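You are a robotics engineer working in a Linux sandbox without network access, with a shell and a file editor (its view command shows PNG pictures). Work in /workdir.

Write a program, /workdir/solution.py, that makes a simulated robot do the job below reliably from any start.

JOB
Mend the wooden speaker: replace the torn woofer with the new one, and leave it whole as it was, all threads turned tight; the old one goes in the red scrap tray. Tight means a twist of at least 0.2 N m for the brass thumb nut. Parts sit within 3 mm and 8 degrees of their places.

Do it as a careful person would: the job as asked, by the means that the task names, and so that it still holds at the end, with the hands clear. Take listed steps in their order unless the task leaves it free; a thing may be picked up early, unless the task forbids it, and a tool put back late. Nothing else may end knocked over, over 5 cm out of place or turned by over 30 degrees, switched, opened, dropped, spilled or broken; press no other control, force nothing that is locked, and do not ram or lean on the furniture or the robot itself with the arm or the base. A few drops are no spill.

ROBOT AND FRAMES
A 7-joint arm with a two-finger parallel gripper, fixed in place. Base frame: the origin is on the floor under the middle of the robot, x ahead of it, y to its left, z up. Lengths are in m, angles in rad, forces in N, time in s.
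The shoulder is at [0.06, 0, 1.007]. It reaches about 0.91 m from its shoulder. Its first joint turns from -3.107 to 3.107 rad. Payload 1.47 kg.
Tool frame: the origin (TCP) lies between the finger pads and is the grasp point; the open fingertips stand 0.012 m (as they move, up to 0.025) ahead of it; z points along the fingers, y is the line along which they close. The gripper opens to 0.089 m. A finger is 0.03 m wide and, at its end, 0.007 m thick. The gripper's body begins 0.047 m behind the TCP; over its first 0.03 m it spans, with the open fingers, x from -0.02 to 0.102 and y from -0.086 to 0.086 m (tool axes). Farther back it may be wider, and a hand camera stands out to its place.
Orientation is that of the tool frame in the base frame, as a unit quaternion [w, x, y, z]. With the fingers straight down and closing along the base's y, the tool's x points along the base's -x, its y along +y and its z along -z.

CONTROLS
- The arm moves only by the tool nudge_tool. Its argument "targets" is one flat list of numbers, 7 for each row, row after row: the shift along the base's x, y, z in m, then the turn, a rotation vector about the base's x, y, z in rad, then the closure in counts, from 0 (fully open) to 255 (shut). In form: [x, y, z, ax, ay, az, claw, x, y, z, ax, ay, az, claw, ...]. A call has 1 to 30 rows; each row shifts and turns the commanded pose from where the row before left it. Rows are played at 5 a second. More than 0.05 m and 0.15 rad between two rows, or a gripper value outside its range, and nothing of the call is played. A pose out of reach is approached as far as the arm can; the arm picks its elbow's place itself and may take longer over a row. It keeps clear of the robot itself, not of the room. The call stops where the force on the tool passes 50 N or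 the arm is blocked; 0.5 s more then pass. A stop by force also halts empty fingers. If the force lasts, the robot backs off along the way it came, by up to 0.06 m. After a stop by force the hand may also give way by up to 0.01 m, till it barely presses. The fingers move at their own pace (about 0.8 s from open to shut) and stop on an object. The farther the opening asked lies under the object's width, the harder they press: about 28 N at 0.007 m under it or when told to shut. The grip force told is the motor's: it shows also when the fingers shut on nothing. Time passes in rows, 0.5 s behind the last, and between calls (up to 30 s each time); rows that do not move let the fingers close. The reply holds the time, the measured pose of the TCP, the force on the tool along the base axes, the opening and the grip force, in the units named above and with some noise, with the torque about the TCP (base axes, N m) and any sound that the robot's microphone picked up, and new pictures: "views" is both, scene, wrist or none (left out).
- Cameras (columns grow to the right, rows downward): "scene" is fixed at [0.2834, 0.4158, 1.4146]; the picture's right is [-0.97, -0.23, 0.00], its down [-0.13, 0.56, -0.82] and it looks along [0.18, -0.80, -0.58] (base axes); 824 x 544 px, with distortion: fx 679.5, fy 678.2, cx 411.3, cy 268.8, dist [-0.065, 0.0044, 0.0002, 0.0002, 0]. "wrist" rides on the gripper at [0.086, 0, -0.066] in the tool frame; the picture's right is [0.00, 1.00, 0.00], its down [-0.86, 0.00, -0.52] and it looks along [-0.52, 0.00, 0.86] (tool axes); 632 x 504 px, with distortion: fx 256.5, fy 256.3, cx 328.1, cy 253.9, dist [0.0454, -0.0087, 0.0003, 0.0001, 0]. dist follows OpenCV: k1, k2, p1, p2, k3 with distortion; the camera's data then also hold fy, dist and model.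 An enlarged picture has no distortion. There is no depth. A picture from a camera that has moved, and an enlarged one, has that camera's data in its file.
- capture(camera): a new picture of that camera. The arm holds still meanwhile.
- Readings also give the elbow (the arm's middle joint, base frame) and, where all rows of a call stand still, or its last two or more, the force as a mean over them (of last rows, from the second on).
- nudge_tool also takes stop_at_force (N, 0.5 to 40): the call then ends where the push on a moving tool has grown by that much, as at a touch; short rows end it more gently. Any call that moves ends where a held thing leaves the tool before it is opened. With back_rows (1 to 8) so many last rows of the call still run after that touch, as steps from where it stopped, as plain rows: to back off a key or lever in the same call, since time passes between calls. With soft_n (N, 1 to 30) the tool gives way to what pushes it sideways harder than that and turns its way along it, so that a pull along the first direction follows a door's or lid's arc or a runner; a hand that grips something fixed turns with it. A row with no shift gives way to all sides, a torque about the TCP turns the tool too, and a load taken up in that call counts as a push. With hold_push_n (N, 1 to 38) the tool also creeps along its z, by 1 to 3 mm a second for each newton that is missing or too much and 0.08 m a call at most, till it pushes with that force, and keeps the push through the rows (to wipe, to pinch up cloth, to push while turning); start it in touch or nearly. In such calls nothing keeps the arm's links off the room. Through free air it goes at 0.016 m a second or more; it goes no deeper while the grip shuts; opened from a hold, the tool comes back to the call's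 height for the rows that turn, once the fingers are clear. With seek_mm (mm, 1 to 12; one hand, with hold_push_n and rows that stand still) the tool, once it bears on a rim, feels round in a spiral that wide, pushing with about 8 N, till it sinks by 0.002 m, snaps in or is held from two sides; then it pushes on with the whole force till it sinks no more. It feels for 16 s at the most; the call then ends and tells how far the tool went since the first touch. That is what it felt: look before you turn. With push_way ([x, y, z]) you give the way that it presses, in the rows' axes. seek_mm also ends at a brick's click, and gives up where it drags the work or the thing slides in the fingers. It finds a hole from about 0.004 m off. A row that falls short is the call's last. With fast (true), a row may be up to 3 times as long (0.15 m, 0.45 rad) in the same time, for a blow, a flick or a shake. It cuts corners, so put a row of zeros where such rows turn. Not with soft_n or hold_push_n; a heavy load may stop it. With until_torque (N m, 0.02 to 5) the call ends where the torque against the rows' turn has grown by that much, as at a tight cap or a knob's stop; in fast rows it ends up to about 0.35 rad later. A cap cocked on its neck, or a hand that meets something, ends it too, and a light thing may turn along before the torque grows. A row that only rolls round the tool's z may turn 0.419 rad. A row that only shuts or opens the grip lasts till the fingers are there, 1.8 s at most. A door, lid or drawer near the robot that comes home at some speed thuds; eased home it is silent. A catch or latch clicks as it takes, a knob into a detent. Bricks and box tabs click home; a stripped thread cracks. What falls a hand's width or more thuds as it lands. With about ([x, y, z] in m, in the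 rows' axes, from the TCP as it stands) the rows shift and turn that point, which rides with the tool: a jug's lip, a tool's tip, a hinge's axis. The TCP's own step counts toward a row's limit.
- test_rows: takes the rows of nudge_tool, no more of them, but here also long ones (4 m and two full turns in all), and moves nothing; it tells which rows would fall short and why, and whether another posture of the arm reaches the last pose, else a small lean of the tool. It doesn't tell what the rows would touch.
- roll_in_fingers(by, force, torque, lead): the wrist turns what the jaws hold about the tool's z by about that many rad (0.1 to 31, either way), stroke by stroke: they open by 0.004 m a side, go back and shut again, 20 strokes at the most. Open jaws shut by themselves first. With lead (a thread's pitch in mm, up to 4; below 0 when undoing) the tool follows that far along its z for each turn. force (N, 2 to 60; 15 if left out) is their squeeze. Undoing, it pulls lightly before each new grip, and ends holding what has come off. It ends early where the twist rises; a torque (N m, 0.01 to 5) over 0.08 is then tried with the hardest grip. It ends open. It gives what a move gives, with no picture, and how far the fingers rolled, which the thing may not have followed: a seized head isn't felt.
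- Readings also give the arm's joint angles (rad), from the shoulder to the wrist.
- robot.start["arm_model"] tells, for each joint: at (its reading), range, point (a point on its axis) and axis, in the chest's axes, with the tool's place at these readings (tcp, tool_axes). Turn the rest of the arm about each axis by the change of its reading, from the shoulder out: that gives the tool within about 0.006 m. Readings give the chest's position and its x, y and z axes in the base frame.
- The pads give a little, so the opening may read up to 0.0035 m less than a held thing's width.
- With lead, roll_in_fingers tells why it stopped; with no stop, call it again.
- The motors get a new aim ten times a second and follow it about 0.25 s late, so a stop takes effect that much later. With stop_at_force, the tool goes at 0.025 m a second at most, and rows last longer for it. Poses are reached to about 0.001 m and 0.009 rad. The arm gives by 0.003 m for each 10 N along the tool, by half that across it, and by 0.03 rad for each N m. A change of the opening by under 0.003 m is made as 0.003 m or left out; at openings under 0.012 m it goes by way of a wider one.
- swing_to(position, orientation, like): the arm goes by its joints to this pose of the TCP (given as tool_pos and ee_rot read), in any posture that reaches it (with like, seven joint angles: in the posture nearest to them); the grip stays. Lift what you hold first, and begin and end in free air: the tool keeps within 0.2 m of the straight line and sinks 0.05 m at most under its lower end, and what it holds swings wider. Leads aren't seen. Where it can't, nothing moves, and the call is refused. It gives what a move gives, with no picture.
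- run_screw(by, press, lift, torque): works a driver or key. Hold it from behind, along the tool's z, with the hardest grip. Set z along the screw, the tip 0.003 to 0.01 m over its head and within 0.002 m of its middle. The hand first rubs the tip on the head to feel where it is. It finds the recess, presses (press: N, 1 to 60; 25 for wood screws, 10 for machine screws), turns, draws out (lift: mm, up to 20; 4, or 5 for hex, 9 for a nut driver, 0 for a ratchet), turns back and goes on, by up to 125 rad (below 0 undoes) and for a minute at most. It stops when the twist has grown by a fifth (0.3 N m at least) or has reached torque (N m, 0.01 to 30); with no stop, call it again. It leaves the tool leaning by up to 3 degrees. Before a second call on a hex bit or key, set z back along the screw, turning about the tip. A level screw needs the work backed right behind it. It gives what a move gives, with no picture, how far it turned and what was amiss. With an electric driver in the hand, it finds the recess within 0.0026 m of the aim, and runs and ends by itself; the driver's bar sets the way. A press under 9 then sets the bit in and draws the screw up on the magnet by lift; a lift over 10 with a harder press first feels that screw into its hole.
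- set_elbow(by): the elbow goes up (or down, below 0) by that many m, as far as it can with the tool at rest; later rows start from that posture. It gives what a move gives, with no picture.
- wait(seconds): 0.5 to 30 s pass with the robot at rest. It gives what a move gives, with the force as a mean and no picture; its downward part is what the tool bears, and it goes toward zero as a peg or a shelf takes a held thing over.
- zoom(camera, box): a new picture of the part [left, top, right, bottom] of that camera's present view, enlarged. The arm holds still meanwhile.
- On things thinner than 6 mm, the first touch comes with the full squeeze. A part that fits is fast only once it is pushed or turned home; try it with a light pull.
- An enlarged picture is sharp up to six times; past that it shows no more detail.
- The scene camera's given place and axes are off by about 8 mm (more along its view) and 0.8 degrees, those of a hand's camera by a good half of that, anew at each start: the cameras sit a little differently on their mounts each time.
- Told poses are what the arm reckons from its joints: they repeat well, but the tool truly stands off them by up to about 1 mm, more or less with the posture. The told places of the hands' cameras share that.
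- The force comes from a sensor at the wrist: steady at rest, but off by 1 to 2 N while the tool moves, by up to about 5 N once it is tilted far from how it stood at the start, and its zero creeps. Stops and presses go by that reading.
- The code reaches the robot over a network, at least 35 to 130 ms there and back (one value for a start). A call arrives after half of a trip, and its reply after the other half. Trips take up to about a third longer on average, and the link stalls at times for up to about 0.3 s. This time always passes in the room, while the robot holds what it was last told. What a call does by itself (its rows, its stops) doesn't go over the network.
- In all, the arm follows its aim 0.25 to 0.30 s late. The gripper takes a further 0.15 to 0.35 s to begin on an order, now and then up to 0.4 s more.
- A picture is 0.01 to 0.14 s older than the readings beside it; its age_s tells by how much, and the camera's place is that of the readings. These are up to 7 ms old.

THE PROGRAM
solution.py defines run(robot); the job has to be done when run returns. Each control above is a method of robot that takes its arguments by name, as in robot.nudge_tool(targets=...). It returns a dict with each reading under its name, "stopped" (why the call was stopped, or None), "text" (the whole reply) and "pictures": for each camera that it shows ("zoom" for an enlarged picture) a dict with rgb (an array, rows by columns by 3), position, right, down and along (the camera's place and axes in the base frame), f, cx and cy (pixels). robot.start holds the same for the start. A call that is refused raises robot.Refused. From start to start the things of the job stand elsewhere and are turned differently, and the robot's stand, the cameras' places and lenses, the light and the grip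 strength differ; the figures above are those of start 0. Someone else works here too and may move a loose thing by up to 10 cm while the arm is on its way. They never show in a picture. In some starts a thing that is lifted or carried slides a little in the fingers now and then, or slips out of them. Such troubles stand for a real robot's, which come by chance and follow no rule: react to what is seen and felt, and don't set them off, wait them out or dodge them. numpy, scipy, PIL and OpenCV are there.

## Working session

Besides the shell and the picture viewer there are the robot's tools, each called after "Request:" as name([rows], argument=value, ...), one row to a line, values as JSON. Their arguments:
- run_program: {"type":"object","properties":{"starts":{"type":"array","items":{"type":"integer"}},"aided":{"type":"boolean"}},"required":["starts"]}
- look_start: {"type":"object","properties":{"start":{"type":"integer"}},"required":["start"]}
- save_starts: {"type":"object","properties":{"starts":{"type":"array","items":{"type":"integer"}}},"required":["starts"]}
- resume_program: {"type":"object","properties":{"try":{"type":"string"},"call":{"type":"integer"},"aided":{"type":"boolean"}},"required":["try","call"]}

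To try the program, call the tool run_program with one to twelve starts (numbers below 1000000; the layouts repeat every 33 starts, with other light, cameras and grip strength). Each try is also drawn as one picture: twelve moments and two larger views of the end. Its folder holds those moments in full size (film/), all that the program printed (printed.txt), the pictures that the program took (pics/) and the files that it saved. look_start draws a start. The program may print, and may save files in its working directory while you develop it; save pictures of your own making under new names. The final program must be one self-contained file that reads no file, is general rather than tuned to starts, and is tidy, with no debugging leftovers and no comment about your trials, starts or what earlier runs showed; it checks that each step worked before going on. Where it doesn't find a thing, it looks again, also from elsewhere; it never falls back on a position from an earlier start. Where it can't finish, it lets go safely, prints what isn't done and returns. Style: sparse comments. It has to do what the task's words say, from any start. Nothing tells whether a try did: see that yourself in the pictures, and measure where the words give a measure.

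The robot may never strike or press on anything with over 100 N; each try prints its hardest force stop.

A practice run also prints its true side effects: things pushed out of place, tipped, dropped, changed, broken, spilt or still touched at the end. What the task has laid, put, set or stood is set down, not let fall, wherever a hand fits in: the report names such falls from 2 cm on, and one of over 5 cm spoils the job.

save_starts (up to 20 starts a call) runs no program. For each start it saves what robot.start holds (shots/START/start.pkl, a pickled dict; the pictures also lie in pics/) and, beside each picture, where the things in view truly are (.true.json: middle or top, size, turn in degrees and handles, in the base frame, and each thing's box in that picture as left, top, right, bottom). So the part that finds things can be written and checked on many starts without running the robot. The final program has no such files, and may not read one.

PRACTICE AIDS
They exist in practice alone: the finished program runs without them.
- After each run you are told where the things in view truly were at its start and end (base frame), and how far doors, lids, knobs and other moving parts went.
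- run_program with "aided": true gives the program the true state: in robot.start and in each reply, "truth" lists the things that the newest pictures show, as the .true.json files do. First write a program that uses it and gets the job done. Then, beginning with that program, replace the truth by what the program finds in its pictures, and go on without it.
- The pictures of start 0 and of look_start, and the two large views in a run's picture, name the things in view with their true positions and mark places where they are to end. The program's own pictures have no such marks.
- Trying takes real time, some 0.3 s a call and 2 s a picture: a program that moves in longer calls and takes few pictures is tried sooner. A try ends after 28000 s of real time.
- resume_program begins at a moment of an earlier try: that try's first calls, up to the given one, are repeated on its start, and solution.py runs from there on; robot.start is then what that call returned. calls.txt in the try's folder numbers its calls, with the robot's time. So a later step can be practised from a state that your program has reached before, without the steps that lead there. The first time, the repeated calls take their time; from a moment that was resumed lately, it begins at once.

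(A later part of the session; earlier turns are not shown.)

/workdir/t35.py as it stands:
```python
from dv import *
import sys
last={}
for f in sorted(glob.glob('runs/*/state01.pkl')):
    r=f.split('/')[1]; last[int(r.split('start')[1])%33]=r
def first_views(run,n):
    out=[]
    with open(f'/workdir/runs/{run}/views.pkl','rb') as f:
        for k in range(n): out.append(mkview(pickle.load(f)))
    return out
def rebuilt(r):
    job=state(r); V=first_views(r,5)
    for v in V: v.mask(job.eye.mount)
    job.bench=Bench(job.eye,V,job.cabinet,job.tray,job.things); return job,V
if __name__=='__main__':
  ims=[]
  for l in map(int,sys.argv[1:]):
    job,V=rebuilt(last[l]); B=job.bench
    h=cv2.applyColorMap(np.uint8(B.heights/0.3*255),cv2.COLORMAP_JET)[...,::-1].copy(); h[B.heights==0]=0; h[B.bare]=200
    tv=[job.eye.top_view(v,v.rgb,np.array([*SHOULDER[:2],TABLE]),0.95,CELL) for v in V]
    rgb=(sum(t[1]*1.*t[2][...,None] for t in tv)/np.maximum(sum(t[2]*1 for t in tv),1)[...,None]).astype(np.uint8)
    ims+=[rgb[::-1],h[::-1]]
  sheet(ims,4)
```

```bash
cd /workdir && ls && wc -l src/*.py && cat build.sh && cat t37.py
```

```text
__pycache__
a.txt
all.txt
b.txt
base.py
body.py
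build.sh
cal1.pkl
dd.py
dv.py
ed.py
ex_a.pkl
ex_b.pkl
found.pkl
geo.py
lay.py
lg.sh
lint.py
m.png
m0.png
m17.png
m2.png
m_scene.png
mk24.py
mont.py
o1.txt
o2.txt
pics
rl.sh
rows.pkl
runs
shots
show.py
solution.py
src
src_017
src_019
src_020
src_024
src_025b
src_029
src_030
start0
t1.py
t10.py
t11.py
t12.py
t13.py
t14.py
t15.py
t16.py
t17.py
t18.py
t19.py
t2.py
t20.py
t21.py
t22.py
t23.py
t24.py
t25.py
t26.py
t27.py
t28.py
t29.py
t3.py
t30.py
t31.py
t32.py
t33.py
t34.py
t35.py
t36.py
t37.py
t4.py
t5.py
t6.py
t7.py
t8.py
t9.py
vis.py
x4.pkl
x_drop.py
x_flip.py
x_survey.py
   149 src/a_core.py
   167 src/b_parts.py
   165 src/c_view.py
   171 src/d_arm.py
   225 src/e_eye.py
   209 src/f_bench.py
   790 src/g_job.py
   103 src/z_dev.py
  1979 total
#!/bin/bash
# build.sh final | dev [STOP] [run_folder step]
cd /workdir
if [ "$1" = final ]; then cat src/[a-y]_*.py | grep -v '#dbg$' > solution.py
else cat src/[a-z]_*.py > solution.py
  [ -n "$2" ] && sed -i "s/^STOP = None/STOP = $2/" solution.py
  [ -n "$3" ] && sed -i "s/^RESUME = None/RESUME = ('$3', $4)/" solution.py
fi
python -m py_compile solution.py && wc -l solution.py
from t35 import *
import dv
L=[]
def att(xyz,tilt,az): return level(*xyz,az)@frame(turn=(0,tilt,0))
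def case(run,k,name,call=None):
    job=state(run,k); job.bench.heights=rebuilt(run)[0].bench.heights
    part={'red':job.caps[0],'black':job.caps[1],'nut0':job.nuts[0],'nut1':job.nuts[1],'ring':job.ring,'torn':job.torn,'guard':job.guard}[name]
    if part in job.fitted: job.fitted.remove(part)
    return job,part
def report(tag,job,part):
    t0=time.time()
    try: tool,w=job.odd_grip(part)
    except Unfinished as e: print(tag,e); return
    B=job.bench; H=inv(tool)@part.pose
    under,price=part.landings(inv(H)[None])
    print(tag,'tilt %.2f roll %.2f w %.3f land %.1f'%(tilt_of(tool),roll_of(tool),w,price.min()),'mid',np.round(apply(H,part.middle())*1000,1),'clash %.1f %.1f'%(B.clash(tool[None],w+SLACK,job.things)[0],B.clash(tool[None],w,B.besides(part))[0]),'%.1fs'%(time.time()-t0),flush=True)
def toward(job,part,foot,tilt,sign=1):
    d=apply(job.cabinet.pose,(BORE,0,0))-foot; part.pose=att(foot,tilt,np.arctan2(sign*d[1],sign*d[0]))
if __name__=='__main__':
    job,p=case('030_start55',2,'red'); toward(job,p,np.array((.3274,.3664,.8134)),.28,-1); report('55 cone up out',job,p)
    toward(job,p,np.array((.3274,.3664,.8134)),.28,1); report('55 cone up in',job,p)
    job,p=case('030_start59',2,'red'); d=np.array((.643,.0665,.8217))-(.6484,.0705,.8278); p.pose=att((.6484,.0705,.8278),2.25,np.arctan2(d[1],d[0])); report('59 cone lying',job,p)
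    job,p=case('030_start60',11,'nut1'); d=np.array((.6107,-.0232))-(.6147,-.0146); p.pose=att((.6147,-.0146,.8205),1.42,np.arctan2(d[1],d[0])); report('60 nut on edge',job,p)
    job,p=case('030_start48',5,'nut1'); p.pose=att((.6788,.0891,.7541),np.pi,0); report('48 nut by wall down',job,p)
    p.pose=att((.6788,.0891,.74),0,0); report('48 nut by wall up',job,p)
    job,p=case('030_start116',16,'black'); p.pose=att((.5798,.5745,.748),np.pi/2,np.arctan2(.5668-.5745,.5846-.5798)); report('116 far cap',job,p)
    job,p=case('030_start62',9,'ring'); p.pose=level(.6451,.1262,.8132,np.radians(-41.5))@frame(turn=(-np.radians(66.5),0,0)); report('62 ring',job,p)
    job,p=case('030_start62',7,'torn'); p.pose=att((.5726,.1898,.7549),.51,1.7)@level(0,0,0,-1.7-.78); report('62 woofer',job,p)
    job,p=case('030_start60',1,'guard'); p.pose=att((.6082,.0094,.8035),.38,1.9)@level(0,0,0,-1.9-.6); report('60 guard',job,p)
    job,p=case('028_start48',3,'black')
    for part in (p,job.nuts[1]):
      if part in job.fitted: job.fitted.remove(part)
      old=part.pose; xy=(.5,.42)
      for name,T in (('up',level(*xy,TABLE)),('side',level(*xy,TABLE+part.size[0],1.)@frame(turn=(0,np.pi/2,0))@frame(-part.middle())),('down',level(*xy,TABLE+part.size[2])@frame(turn=(0,np.pi,0)))):
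        part.pose=T; report('open '+part.name+name,job,part)
      part.pose=old
```

```bash
cd /workdir && cat src/a_core.py src/b_parts.py
```

```text
"""Replace the torn woofer of the wooden speaker and put the speaker together again."""
from dataclasses import dataclass, field, replace
from itertools import product

import cv2
import numpy as np
from scipy import ndimage
from scipy.optimize import least_squares
from scipy.spatial.transform import Rotation

TABLE = 0.74
SHOULDER = np.array([0.06, 0.0, 1.007])
MM = 0.001
SIDES = (1, -1)


class Unfinished(Exception):
    """The job cannot go on."""


class Retry(Exception):
    """A step went wrong in a way that a fresh look and a fresh grip may mend."""


# ---------------------------------------------------------------- frames

def wrap(angle):
    return (angle + np.pi) % (2 * np.pi) - np.pi


def frame(shift=(0, 0, 0), turn=(0, 0, 0)):
    T = np.eye(4)
    T[:3, :3] = Rotation.from_rotvec(turn).as_matrix()
    T[:3, 3] = shift
    return T


def frames(x):
    T = np.tile(np.eye(4), (len(x), 1, 1))
    T[:, :3, :3], T[:, :3, 3] = Rotation.from_rotvec(x[:, 3:]).as_matrix(), x[:, :3]
    return T


def level(x, y, z, yaw=0.0):
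    return frame((x, y, z), (0, 0, yaw))


def raised(T, dz):
    return frame((0, 0, dz)) @ T


def moved_to(T, position):
    return frame(np.asarray(position) - T[:3, 3]) @ T


def inv(T):
    return np.linalg.inv(T)


def apply(T, points):
    return np.asarray(points, float) @ T[:3, :3].T + T[:3, 3]


def turn_of(T):
    return Rotation.from_matrix(T[:3, :3]).as_rotvec()


def yaw_of(T):
    return np.arctan2(T[1, 0], T[0, 0])


def tilt_of(T):
    return np.arccos(np.minimum(1.0, abs(T[..., 2, 2])))


def gap(A, B):
    return np.linalg.norm(A[:2, 3] - B[:2, 3])


def bearing(p):
    return np.arctan2(p[..., 1] - SHOULDER[1], p[..., 0] - SHOULDER[0])


def radius(p):
    return np.hypot(p[..., 0] - SHOULDER[0], p[..., 1] - SHOULDER[1])


def polar(r, angle, z):
    return np.array([SHOULDER[0] + r * np.cos(angle), SHOULDER[1] + r * np.sin(angle), z])


def hand(position, yaw, lean=0.0):
    """Tool pose with the fingers down, x along yaw, and the tips swung towards x by lean."""
    return level(*position, yaw) @ frame(turn=(np.pi, 0, 0)) @ frame(turn=(0, lean, 0))


# ---------------------------------------------------------------- shapes
# A shape is an array of edge points: place (3), direction (3), the signed radius for the outline
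# of a round rod, the face (1 top, -1 foot) that the edge needs to show, or else the wall beside it.

def circle(x, y, z, r, n, face=0, wall=False):
    a = (np.arange(n) + 0.5) / n * 2 * np.pi
    return np.stack([x + r * np.cos(a), y + r * np.sin(a), z + 0 * a,
                     -np.sin(a), np.cos(a), 0 * a, 0 * a, face + 0 * a, wall + 0 * a], 1)


def line(p, q, n, r=0.0):
    p, q = np.array(p, float), np.array(q, float)
    places = p + (np.arange(n)[:, None] + 0.5) / n * (q - p)
    return np.hstack([places, np.tile([*(q - p) / np.linalg.norm(q - p), r, 0, 0], (n, 1))])


def rod(p, q, n, r):
    return np.vstack([line(p, q, n, r), line(p, q, n, -r)])


def oblong(a, b, z, corner, n):
    return join(*[line((corner - a, s * b, z), (a - corner, s * b, z), n) for s in SIDES],
                *[line((s * a, corner - b, z), (s * a, b - corner, z), int(n * b / a)) for s in SIDES])


def join(*shapes):
    return np.vstack(shapes)


def placed(T, shape):
    return np.hstack([apply(T, shape[:, :3]), shape[:, 3:6] @ T[:3, :3].T, shape[:, 6:]])


# ---------------------------------------------------------------- bodies
# A body is a list of upright blocks. A block with a wall is hollow; with a slope, its top sinks inwards.

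def block(a, b, low, high, at=(0, 0), corner=0.0, wall=1.0, slope=0.0):
    return at, (a - corner, b - corner), corner, wall, low, high, slope


def drum(r, low, high, at=(0, 0), **details):
    return block(r, r, low, high, at, r, **details)


def distance(body, points):
    """From each point to a body; below 0 inside it."""
    least, z = np.inf, points[:, 2]
    for at, core, corner, wall, low, high, slope in body:
        x, y = (abs(points[:, :2] - at) - core).T
        out = np.hypot(np.maximum(x, 0), np.maximum(y, 0)) + np.minimum(np.maximum(x, y), 0) - corner
        over = (z - high - slope * np.minimum(out, 0)) / np.hypot(1, slope)
        least = np.minimum(least, np.max([out, -out - wall, low - z, over], 0))
    return least


# ---------------------------------------------------------------- the speaker's parts
# Each part's frame lies at the middle of its foot; the cabinet's x points to the tweeter.

BORE = -0.036
STUD = 0.069
POST = (0.042, 0.018)
TWEETER = (0.086, 0, 0.084)
SOCKETS = list(product((0.107, -0.107), (0.072, -0.072)))
PITCH = 1 * MM
TRAY_FLOOR = 4 * MM
FINGER = 0.025              # from the TCP to the tips of the nearly shut fingers
LEANS = np.arange(-0.3, 1.16, 0.05)     # how the hand can lean as it puts a part down


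@dataclass(eq=False)
class Part:
    name: str
    shape: np.ndarray
    body: list
    rings: tuple                # centre and radii of the circles that it is first found by
    repeat: float               # the turn after which it looks the same; 0 for the small, round parts
    size: tuple                 # half length, half width and height
    grip: tuple = (0, 0, 0)     # where the TCP goes
    yaws: tuple = (0, np.pi)    # the ways the hand may face on it, best first
    width: float = 0.0
    opening: float = 0.0
    seat: np.ndarray = None     # its place in the cabinet
    mesh: float = 0.0           # how far over its seat it meets its posts, studs or sockets
    push: float = 0.0           # the force that takes it home
    snaps: bool = False
    colour: str = ""
    sides: np.ndarray = None    # the shape of a small part from any side
    wall: tuple = ()            # the heights between which it can be gripped
    off: np.ndarray = field(default_factory=frame)      # how it rests on the cabinet, from its seat
    pose: np.ndarray = None     # where it was last seen
    spot: np.ndarray = None     # where it is laid aside

    @property
    def small(self):
        return not self.repeat

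    def middle(self):
        return np.array((0, 0, np.mean(self.wall)) if self.small else self.rings[0], float)

    def has_knob(self):
        return abs(self.grip[0]) < self.width

    def alike(self, T):
        """The poses in which it looks as it does at T."""
        return [T @ level(0, 0, 0, yaw) for yaw in np.arange(0, 6.28, self.repeat or np.pi / 12)]

    def least_turned(self, T, old):
        return min(self.alike(T), key=lambda P: np.linalg.norm(turn_of(P @ inv(old))))

    def grips(self):
        """Tool poses in the part's frame; the hand leans only as far as it has to."""
        for size in np.arange(0, 1.1 if self.name.endswith("woofer") else 0.45, 0.05):
            for lean in {size, -size}:
                corner = FINGER * (np.cos(lean) - 1) + 0.014 * abs(np.sin(lean))
                for yaw in self.yaws:
                    yield level(*self.grip, yaw) @ hand((-0.014 * np.sin(lean), 0, corner), 0, lean)

    def odd_grips(self, choices):
        """For rows of numbers from -1 to 1: tool poses in the part's frame, the widths that they grip,
        and how far from the pads' edges they do."""
        yaw, lean, height, aside, depth, kind = choices.T
        zero, ends = 0 * yaw, self.small & (kind > 0.5)
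        height = np.where(ends, self.size[2] / 2, np.interp(height, (-1, 1), self.wall))
        lean = np.interp(lean, (-1, 1), (-np.pi, np.pi) if self.small else (-0.4, LEANS[-1]))
        aside, depth = 0.014 * aside, 0.008 + 0.007 * depth
        facing = self.yaws[0] + np.pi * (kind > 0) * (not self.small)
        grips = (frames(np.c_[zero, zero, height, zero, zero, np.pi * yaw])
                 @ frames(np.c_[zero + self.grip[0] * (not self.has_knob()), zero, zero, zero, zero, facing])
                 @ frames(np.c_[zero, zero, zero, np.pi + np.pi / 2 * ends * np.sign(kind - 0.75), zero, zero])
                 @ frames(np.c_[zero, zero, zero, zero, lean, zero])
                 @ frames(np.c_[aside, zero, depth - FINGER, zero, zero, zero]))
        return grips, np.where(ends, self.size[2], self.width), np.minimum(depth, 0.015 - abs(aside)) + 0.003 * ends

    def landings(self, grips):
        """For each lean and grip: the point of the bench under the part, from the TCP, and a price
        for letting go of it askew or aloft."""
        poses = np.array([hand((0, 0, 0), 0, lean) for lean in LEANS])[:, None] @ inv(grips)
        points = self.sides[::2, :3] if self.small else np.zeros((1, 3))
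        foot = (poses[..., 2, :3] @ points.T).min(-1) + poses[..., 2, 3]
        fall = np.maximum(foot + (FINGER * np.cos(LEANS) + 0.015 * abs(np.sin(LEANS)))[:, None], 0)
        under = poses[..., :3, :3] @ self.middle() + poses[..., :3, 3]
        under[..., 2] = foot - fall
        askew = np.arccos(np.clip(poses[..., 2, 2], -1, 1))
        return under, 3 * askew + 2 * (askew > 0.45) + 400 * fall + 0.2 * abs(LEANS)[:, None]


def apart(part, A, B):
    """How far the part's points lie from each other in two poses, at the most."""
    return np.linalg.norm(apply(A, part.shape[:, :3]) - apply(B, part.shape[:, :3]), axis=1).max()


def cabinet_part():
    shape = join(circle(*TWEETER, 0.026, 48), circle(*TWEETER, 0.0123, 20), oblong(0.12, 0.085, 0.081, 0.02, 16))
    body = [block(0.12, 0.085, -1, 0.082, wall=0.037), drum(0.085, -1, 0.082, (BORE, 0), wall=0.038),
            block(0.054, 0.085, -1, 0.082, (0.066, 0)), drum(0.026, 0, 0.084, TWEETER[:2]),
            drum(0.0123, 0, 0.086, TWEETER[:2], slope=-0.6), *[drum(0.0065, 0, 0.092, at) for at in SOCKETS],
            *[drum(0.003, 0, top, (x, s * y)) for x, y, top in ((BORE, STUD, 0.113), (*POST, 0.098)) for s in SIDES]]
    return Part("cabinet", shape, body, (TWEETER, (0.026, 0.0123)), 2 * np.pi, (0.12, 0.085, 0.113))


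def tray_part():
    shape = join(oblong(0.0875, 0.07, 0.03, 0.018, 14), oblong(0.0845, 0.067, 0.03, 0.018, 14))
    body = [block(0.0875, 0.07, -1, 0.03, corner=0.012, wall=0.005), block(0.085, 0.067, -1, TRAY_FLOOR)]
    return Part("scrap tray", shape, body, ((0, 0, 0.02), ()), np.pi, (0.088, 0.07, 0.074))


def guard_part():
    wires = [rod((-0.1, y, 0.0415), (0.1, y, 0.0415), 14, 0.0012) for y in np.linspace(-0.05, 0.05, 6)]
    bars = [join(rod((-0.1, s * 0.072, 0.0412), (0.1, s * 0.072, 0.0412), 18, 0.0023),
                 rod((s * 0.107, -0.064, 0.0412), (s * 0.107, 0.064, 0.0412), 18, 0.0023),
                 rod((0, s * 0.02, 0.0407), (0, s * 0.066, 0.0407), 6, 0.0019)) for s in SIDES]
    legs = [rod((*at, 0.016), (*at, 0.032), 3, 0.0025) for at in SOCKETS]
    body = [block(0.11, 0.075, 0.038, 0.043), drum(0.0148, 0.04, 0.057), *[drum(0.003, 0, 0.04, at) for at in SOCKETS]]
    return Part("wire guard", join(*wires, *bars, *legs, circle(0, 0, 0.057, 0.011, 36)), body,
                ((0, 0, 0.057), (0.011,)), np.pi, (0.112, 0.077, 0.057), grip=(0, 0, 0.069), width=0.0296,
                opening=0.046, seat=level(0, 0, 0.083), mesh=0.009, push=30, snaps=True, wall=(0.045, 0.054))


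def cap_part(colour, side):
    shape = join(circle(0, 0, 0.0194, 0.007, 30), circle(0, 0, 0, 0.008, 30, -1, True),
                 rod((0, 0, 0.001), (0, 0, 0.012), 4, 0.0079))
    sides = join(circle(0, 0, 0.0194, 0.007, 24, 1, True), circle(0, 0, 0, 0.008, 24, -1, True),
                 circle(0, 0, 0, 0.0032, 14, -1), rod((0, 0, 0), (0, 0, 0.017), 9, 0.0079))
    return Part(colour + " cap", shape, [drum(0.008, 0, 0.0194)], ((0, 0, 0.0194), (0.0072,)), 0, (0.008, 0.008, 0.02),
                grip=(0.004, 0, 0.032), width=0.016, opening=0.022, seat=level(POST[0], side * POST[1], 0.086),
                mesh=0.012, push=22, snaps=True, colour=colour, sides=sides, wall=(0.001, 0.017))


def nut_part(side):
    shape = join(circle(0, 0, 0.014, 0.0123, 40), circle(0, 0, 0.014, 0.0033, 16))
    sides = join(circle(0, 0, 0.014, 0.0123, 32, 1, True), circle(0, 0, 0.014, 0.0033, 14, 1),
                 circle(0, 0, 0.006, 0.0127, 24, -1, True), circle(0, 0, 0, 0.008, 26, -1),
                 circle(0, 0, 0, 0.0033, 14, -1), rod((0, 0, 0.006), (0, 0, 0.013), 4, 0.013))
    body = [drum(0.013, 0.006, 0.014), drum(0.008, 0, 0.014)]
    return Part("thumb nut", shape, body, ((0, 0, 0.014), (0.0123, 0.0033)), 0, (0.013, 0.013, 0.014),
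                grip=(0, 0, 0.0285), width=0.0255, opening=0.038, seat=level(BORE, side * STUD, 0.098),
                mesh=0.015, colour="brass", sides=sides, wall=(0.006, 0.0135))


def ring_part():
    outer = circle(0, 0, 0.012, 0.0636, 90)
    ears = [join(circle(0, s * STUD, 0.012, 0.0036, 12), line((-0.01, s * 0.08, 0.012), (0.01, s * 0.08, 0.012), 8),
                 *[line((x, s * 0.065, 0.012), (x, s * 0.078, 0.012), 7) for x in (-0.012, 0.012)]) for s in SIDES]
    body = [drum(0.0636, 0, 0.012, wall=0.014), *[block(0.012, 0.01, 0, 0.012, (0, s * 0.07)) for s in SIDES]]
    return Part("clamp ring", join(outer[abs(outer[:, 0]) > 0.014], circle(0, 0, 0.012, 0.0497, 70), *ears), body,
                ((0, 0, 0.012), (0.0636, 0.0497)), np.pi, (0.064, 0.08, 0.012), grip=(-0.0555, 0, 0.0275),
                yaws=(np.pi / 2, -np.pi / 2), width=0.016, opening=0.028, seat=level(BORE, 0, 0.086),
                mesh=0.027, push=5, wall=(0.001, 0.011))


def woofer_part(name):
    tab = [join(circle(0.078, s * POST[1], 0.054, 0.0072, 16), circle(0.078, s * POST[1], 0.054, 0.0036, 10),
                line((0.056, s * 0.027, 0.054), (0.087, s * 0.027, 0.054), 10)) for s in SIDES]
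    shape = join(circle(0, 0, 0.0523, 0.04, 70), circle(0, 0, 0.054, 0.056, 70), *tab,
                 line((0.089, -0.025, 0.054), (0.089, 0.025, 0.054), 14))
    body = [drum(0.042, 0, 0.0538, slope=0.77), drum(0.056, 0.05, 0.055, wall=0.015),
            block(0.018, 0.027, 0.05, 0.054, (0.071, 0)), drum(0.011, 0, 0.062, slope=-0.65)]
    return Part(name, shape, body, ((0, 0, 0.053), (0.04, 0.056)), 2 * np.pi, (0.089, 0.056, 0.069),
                grip=(0, 0, 0.071), yaws=tuple(sorted(np.arange(-12, 12) * np.pi / 12, key=abs)), width=0.022,
                opening=0.04, seat=level(BORE, 0, 0.032), mesh=0.05, push=6, wall=(0.04, 0.058))
```

```bash
cd /workdir && cat src/c_view.py src/d_arm.py
```

```text
# ---------------------------------------------------------------- pictures

def gripper_blocks(opening):
    """Corners of convex blocks, in the tool frame, that cover the fingers and the gripper's body."""
    y, tip = opening / 2, finger_length(opening) + 0.001
    levels = [[(tip, 0.016, y, y + 0.009), (tip - 0.042, 0.016, y, y + 0.014)],
              [(tip - 0.036, 0.016, y, y + 0.02), (tip - 0.058, 0.02, y - 0.006, y + 0.032),
               (-0.05, 0.022, 0.0, y + 0.04)]]
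    fingers = [[(s * x, side * b, z) for z, x, *across in block for b in across for s in SIDES]
               for block in levels for side in SIDES]
    body = [(x, s * 0.06, z) for x in (-0.04, 0.026) for s in SIDES for z in (-0.046, -0.07)]
    return [*fingers, body]


def finger_length(opening):
    return np.interp(opening, (0.03, 0.045, 0.07, 0.089), (0.025, 0.0235, 0.019, 0.012))


class View:
    """A picture of the hand's camera with the tool pose it was taken from."""

    def __init__(self, picture, tool, opening, mount):
        self.tool = tool
        self.rgb = np.ascontiguousarray(picture["rgb"], np.uint8)
        self.focal = np.array([picture["f"], picture.get("fy", picture["f"])], float)
        self.centre = np.array([picture["cx"], picture["cy"]], float)
        self.dist = np.array(picture.get("dist", np.zeros(5)), float)
        self.size = np.array(self.rgb.shape[1::-1])
        self.tone = cv2.GaussianBlur((self.rgb / np.float32(255)) ** np.float32(0.7), (0, 0), 0.9)
        slope = np.linalg.norm(self.tone[1:, ::3] - self.tone[:-1, ::3], axis=2)
        self.grain = max(float(np.percentile(slope, 40)), 0.002)
        self.fields = {}
        self.opening = opening
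        self.mask(mount)

    def mask(self, mount):
        self.clear = np.zeros(self.rgb.shape[:2], np.uint8)
        self.clear[3:-3, 3:-3] = 1
        for block in gripper_blocks(self.opening):
            corners = apply(inv(mount), block)
            u = corners[:, :2] / np.maximum(corners[:, 2:], 0.004) * self.focal + self.centre
            cv2.fillConvexPoly(self.clear, cv2.convexHull(u.astype(np.int32)), 0)

    def pixels(self, points):
        depth = np.maximum(points[..., 2], 1e-4)
        x, y = points[..., 0] / depth, points[..., 1] / depth
        k1, k2, p1, p2, _ = self.dist
        rr = x * x + y * y
        gain = 1 + rr * (k1 + rr * k2)
        u = np.stack([x * gain + 2 * p1 * x * y + p2 * (rr + 2 * x * x),
                      y * gain + 2 * p2 * x * y + p1 * (rr + 2 * y * y)], -1)
        return np.where((rr < 3)[..., None], u * self.focal + self.centre, -1000.0)

    def outline(self, shape, T):
        """Pixels, normals and pixels per metre of a shape; T (or a stack) leads into the camera."""
        turn = np.swapaxes(T[..., :3, :3], -1, -2)
        points = shape[:, :3] @ turn + T[..., None, :3, 3]
        ways = shape[:, 3:6] @ turn
        if shape[:, 6].any():
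            side = np.cross(ways, points)
            points = points + side * shape[:, 6:7] / (np.linalg.norm(side, axis=-1, keepdims=True) + 1e-9)
        u = self.pixels(points)
        along = self.pixels(points + 1e-4 * ways) - u
        along /= np.linalg.norm(along, axis=-1, keepdims=True) + 1e-12
        return u, along[..., ::-1] * (-1, 1), self.focal[0] / np.maximum(points[..., 2], 0.02)

    def shown(self, shape, T, u):
        """Which points of a shape are in the picture, clear of the gripper and not turned away."""
        outward = np.cross(shape[:, 3:6], (0, 0, 1)) * shape[:, 8:]
        eye = -np.einsum("...ji,...j->...i", T[..., :3, :3], T[..., :3, 3])
        wall = eye @ outward.T > (shape[:, :3] * outward).sum(1)
        face = (eye[..., 2:] - shape[:, 2]) * shape[:, 7] >= 0
        return (face | wall) & (self.sample(self.clear, u) > 0)

    def sample(self, image, u):
        flat = u.reshape(-1, u.shape[-2], 2).astype(np.float32)
        values = cv2.remap(image, flat[..., 0], flat[..., 1], cv2.INTER_LINEAR)
        return values.reshape(u.shape[:-1] + image.shape[2:])

    def edges(self, shape, T, span):
        """The edge next to each point of the shape, sought within span metres along its normal."""
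        u, normal, scale = self.outline(shape, T)
        width = np.clip(span * scale, 1.5, 40)[:, None]
        steps = np.arange(-np.ceil(width.max()) - 1, np.ceil(width.max()) + 1.1, 0.5)
        track = u[:, None] + steps[:, None] * normal[:, None]
        along = (normal[:, ::-1] * (1, -1))[:, None]
        profile = sum(self.sample(self.tone, track + k * along) for k in (-2, -1, 0, 1, 2)) / 5
        slope = np.linalg.norm(profile[:, 2:] - profile[:, :-2], axis=2)
        before, here, after, steps = slope[:, :-2], slope[:, 1:-1], slope[:, 2:], steps[2:-2]
        peak = (here >= before) & (here > after) & (here > 1.5 * self.grain) & (abs(steps) <= width)
        peak &= (self.sample(self.clear, track[:, 2:-2]) > 0) & self.shown(shape, T, u)[:, None]
        best = np.argmax(peak * np.sqrt(here) * np.exp(-(steps / width) ** 2), 1)
        pick = np.arange(len(best)), best
        bend = np.minimum(before[pick] - 2 * here[pick] + after[pick], -1e-9)
        offset = steps[best] + np.clip(0.25 * (before[pick] - after[pick]) / bend, -0.5, 0.5)
        return u + offset[:, None] * normal, normal, scale, peak[pick]

    def match(self, shape, T, blur=0):
        """How well the picture's edges run along the part of the shape that shows, up to 1."""
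        if blur not in self.fields:
            edges = edge_field(self.tone, self.grain)
            self.fields[blur] = cv2.GaussianBlur(edges, (0, 0), blur) if blur else edges
        u, normal, _ = self.outline(shape, T)
        edges, shown = self.sample(self.fields[blur], u), self.shown(shape, T, u)
        nx, ny = normal[..., 0], normal[..., 1]
        agreement = edges[..., 0] * (nx * nx - ny * ny) + edges[..., 1] * 2 * nx * ny
        return share_of(agreement, shown)

    def nearness(self, shape, poses, reach):
        """As match, for many poses, but any edge within reach pixels that runs the right way counts."""
        angles = np.arange(8) * np.pi / 4
        agreement = edge_field(self.tone, self.grain) @ np.float32([np.cos(angles), np.sin(angles)])
        disc = cv2.getStructuringElement(cv2.MORPH_ELLIPSE, (2 * round(reach) + 1,) * 2)
        near = np.dstack([cv2.blur(cv2.dilate(np.maximum(agreement[..., k], 0) ** 2, disc), (round(reach) + 1,) * 2)
                          for k in range(8)])
        scores = []
        for T in np.array_split(poses, 1 + len(poses) // 1000):
            u, normal, _ = self.outline(shape, T)
            x, y = np.moveaxis(np.clip(u + 0.5, 0, self.size - 1).astype(int), -1, 0)
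            way = np.round(np.arctan2(normal[..., 1], normal[..., 0]) * 8 / np.pi).astype(int) % 8
            scores.append(share_of(near[y, x, way], self.shown(shape, T, u)))
        return np.concatenate(scores)


def share_of(agreement, shown):
    return (agreement * shown).sum(-1) / (0.75 * shown.sum(-1) + 0.25 * shown.shape[-1])


def edge_field(tone, grain):
    """Edge directions as doubled angles, of length near 1 on the crest of a clear edge."""
    gx = cv2.Sobel(tone, cv2.CV_32F, 1, 0, scale=0.125)
    gy = cv2.Sobel(tone, cv2.CV_32F, 0, 1, scale=0.125)
    xx, yy, xy = (gx * gx).sum(2), (gy * gy).sum(2), (gx * gy).sum(2)
    power = xx + yy
    norm = 0.5 * power + 0.5 * cv2.dilate(power, np.ones((5, 5), np.uint8)) + (2 * grain) ** 2
    return np.dstack([(xx - yy) / norm, 2 * xy / norm]).astype(np.float32)


def fit(sights, start, sigma, spans):
    """Robust least squares on edge distances. sights: (view, shape, params -> pose in camera)."""
    start, sigma = np.array(start, float), np.array(sigma, float)
    x = start.copy()
    for span in spans:
        found = [view.edges(shape, pose(x), span) for view, shape, pose in sights]

        def misses(x):
            return np.concatenate([
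                (((view.outline(shape, pose(x))[0] - u) * normal).sum(1) / scale)[ok]
                for (view, shape, pose), (u, normal, scale, ok) in zip(sights, found)])

        pixel = np.concatenate([1 / scale[ok] for _, _, scale, ok in found])
        if len(pixel) < 8:
            break
        slack = np.maximum(span / 4, 0.6 * pixel)
        miss = misses(x)
        J = np.stack([(misses(x + 1e-5 * e) - miss) / 1e-5 for e in np.eye(len(x))], 1)
        step = np.zeros(len(x))
        for _ in range(8):
            left = (miss + J @ step) / slack
            weight = 1 / (2 * slack * (1 + left ** 2)) ** 2
            step = -np.linalg.solve((J.T * weight) @ J + np.diag(sigma ** -2),
                                    (J.T * weight) @ miss + (x - start) / sigma ** 2)
        x = x + step
    return x


# ---------------------------------------------------------------- the arm

FULL_OPENING = 0.089
REACH = 0.642
ROLL_LIMIT = 2.7
SWEEP_LIMIT = 1.93          # beyond this bearing the folded arm meets the robot's own body


def wrist_of(T):
    return T[..., :3, 3] - 0.247 * T[..., :3, 2]


def stretch(T):
    """How far the arm has to stretch from the shoulder for this tool pose."""
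    wrist = wrist_of(T) - SHOULDER
    along = (wrist * T[..., :3, 2]).sum(-1)
    return np.hypot(along, np.sqrt(np.maximum((wrist ** 2).sum(-1) - along ** 2, 0)) - 0.076)


def within_reach(T):
    while stretch(T) > REACH + 0.003 and radius(T[:3, 3]) > 0.3:
        T = moved_to(T, polar(radius(T[:3, 3]) - 0.002, bearing(T[:3, 3]), T[2, 3]))
    return T


def heading(T):
    return np.arctan2(T[..., 0, 1], -T[..., 1, 1])


def roll_of(T):
    """About the angle of the arm's last joint."""
    return wrap(bearing(T[..., :3, 3]) - heading(T))


def workable(T, lift):
    """Whether the hand can stand at T and go straight up from there."""
    lean, roll, wrist = np.hypot(T[..., 0, 2], T[..., 1, 2]), abs(roll_of(T)), wrist_of(T)
    # Unless the hand leans sideways, the wrist's joint hangs under it.
    joint = wrist[..., 2] - 0.076 * lean * (abs(roll - 1.6) > 0.45)
    return ((np.maximum(stretch(T), stretch(raised(T, lift))) < REACH) & (roll < ROLL_LIMIT)
            & (radius(T[..., :3, 3]) > 0.3 + 0.25 * lean) & (joint > TABLE + 0.105)
            & (abs(bearing(wrist)) < SWEEP_LIMIT + np.interp(radius(wrist), (0.33, 0.55), (0, 0.35))))


def erect(T):
    """A steeply leaning hand stands up before it travels."""
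    return within_reach(hand(T[:3, 3], heading(T))) if tilt_of(T) > 0.85 and radius(T[:3, 3]) < 0.75 else T


def between(A, B, share):
    return moved_to(frame(turn=share * turn_of(B @ inv(A))) @ A, A[:3, 3] + share * (B[:3, 3] - A[:3, 3]))


def straight(A, B, step):
    length, turn = np.linalg.norm(B[:3, 3] - A[:3, 3]), np.linalg.norm(turn_of(B @ inv(A)))
    n = int(max(1, np.ceil(length / step), np.ceil(turn / 0.13)))
    return [between(A, B, k / n) for k in range(1, n + 1)]


def arc(A, B, last_joint, step):
    """Poses from A to B round the shoulder, with the last joint kept in its range."""
    a, b = (np.array([radius(T[:3, 3]), bearing(T[:3, 3]), T[2, 3], roll_of(T),
                      *turn_of(inv(hand(T[:3, 3], heading(T))) @ T)]) for T in (A, B))
    a[3] = last_joint + wrap(a[3] - last_joint)
    d = b - a
    length = np.linalg.norm([d[0], d[1] * max(a[0], b[0]), d[2]])
    turn = abs(d[1] - d[3]) + np.linalg.norm(d[4:])
    n = int(max(1, np.ceil(length / step), np.ceil(turn / 0.125)))
    steps = [a + d * k / n for k in range(1, n + 1)]
    return [within_reach(hand(polar(*s[:3]), s[1] - s[3]) @ frame(turn=s[4:])) for s in steps]


class Arm:
    def __init__(self, robot):
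        self.robot = robot
        self.claw = 0.0
        self.heard = ""
        self.read(robot.start)

    def read(self, reply):
        w, x, y, z = reply["ee_rot"]
        self.tool = frame(reply["tool_pos"], Rotation.from_quat([x, y, z, w]).as_rotvec())
        self.force, self.torque, self.text = np.array(reply["ft_force"]), np.array(reply["torque"]), reply["text"]  #dbg
        self.opening = reply["gripper_width"]
        self.joints = np.array(reply["joint angles"])
        self.stopped = reply["stopped"] or ""
        self.heard += "".join(line for line in reply["text"].splitlines() if "heard" in line)
        return not self.stopped

    @property
    def height(self):
        return self.tool[2, 3]

    def play(self, rows, **options):
        """Plays rows of shift and turn; False if the arm was stopped."""
        # The robot rounds each row to four places, so what is left over goes into the next.
        rows = np.diff(np.round(np.cumsum([np.zeros(6), *rows], 0), 4), axis=0)
        for first in range(0, len(rows), 30):
            targets = [float(v) for row in rows[first:first + 30] for v in (*row, self.claw)]
            if not self.read(self.robot.nudge_tool(targets=targets, **options)):
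                return False
        return True

    def follow(self, poses, step=0.045, **options):
        rows, last = [], self.tool
        for pose in poses:
            for T in straight(last, pose, step):
                rows.append([*(T[:3, 3] - last[:3, 3]), *turn_of(T @ inv(last))])
                last = T
        return self.play(rows, **options)

    def move(self, T, step=0.04, **options):
        return self.follow([T], step, **options)

    def rise(self, dz, step=0.02, **options):
        return self.move(within_reach(raised(self.tool, dz)), step, **options)

    def is_at(self, T, distance, angle):
        return (np.linalg.norm((T[:3, 3] - self.tool[:3, 3]) * (1, 1, 0.5)) < distance
                and np.linalg.norm(turn_of(T @ inv(self.tool))) < angle)

    def settle(self, T, distance=0.45 * MM):
        for share in (1.0, 0.7, 0.6, 0.5):
            if self.is_at(T, distance, 0.007):
                break
            self.move(between(self.tool, T, share), 0.015, stop_at_force=8)
        log('   settled', share, diff(T, self.tool))  #dbg

    def route(self, T, cruise, step):
        up, over = (within_reach(raised(P, max(0, cruise - P[2, 3]))) for P in (self.tool, T))
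        return [up, erect(up), *arc(erect(up), erect(over), self.joints[6], step), over]

    def travel(self, T, cruise, step):
        """Up to the cruising height, across, and gently down to T."""
        way = self.route(T, cruise, step)
        over = way[-1]
        if not self.follow(way):
            return False
        if abs(self.joints[4]) > 0.3:
            self.read(self.robot.set_elbow(by=0.2))
        # Near the shoulder the first and third joints can wind up against each other.
        if abs(self.joints[2]) > 1.2 or not self.is_at(over, 0.02, 0.1):
            log('   off course', diff(over, self.tool), self.joints)  #dbg
            self.rise(0.05)
            self.swing(within_reach(raised(over, 0.05)))
            log('   swung', diff(over, self.tool), self.joints)  #dbg
            if not (self.is_at(raised(over, 0.05), 0.05, 0.1) and self.move(over)):
                return False
        return over[2, 3] < T[2, 3] + MM or self.move(within_reach(T), 0.02, stop_at_force=7)

    def swing(self, T):
        x, y, z, w = Rotation.from_matrix(T[:3, :3]).as_quat()
        like = [bearing(T[:3, 3]), 0.0, 0.0, 1.6, 0.0, 1.2, roll_of(T)]
        try:
            return self.read(self.robot.swing_to(position=T[:3, 3].tolist(), orientation=[w, x, y, z],
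                                                 like=[float(q) for q in like]))
        except self.robot.Refused:
            return False

    def set_claw(self, opening):
        """The opening for the moves to come."""
        self.claw = float(np.clip(255 * (1 - opening / FULL_OPENING), 0, 255))

    def grip(self, opening):
        self.set_claw(opening)
        return self.play([np.zeros(6)])

    def rest(self, seconds=0.5):
        return self.read(self.robot.wait(seconds=seconds))
```

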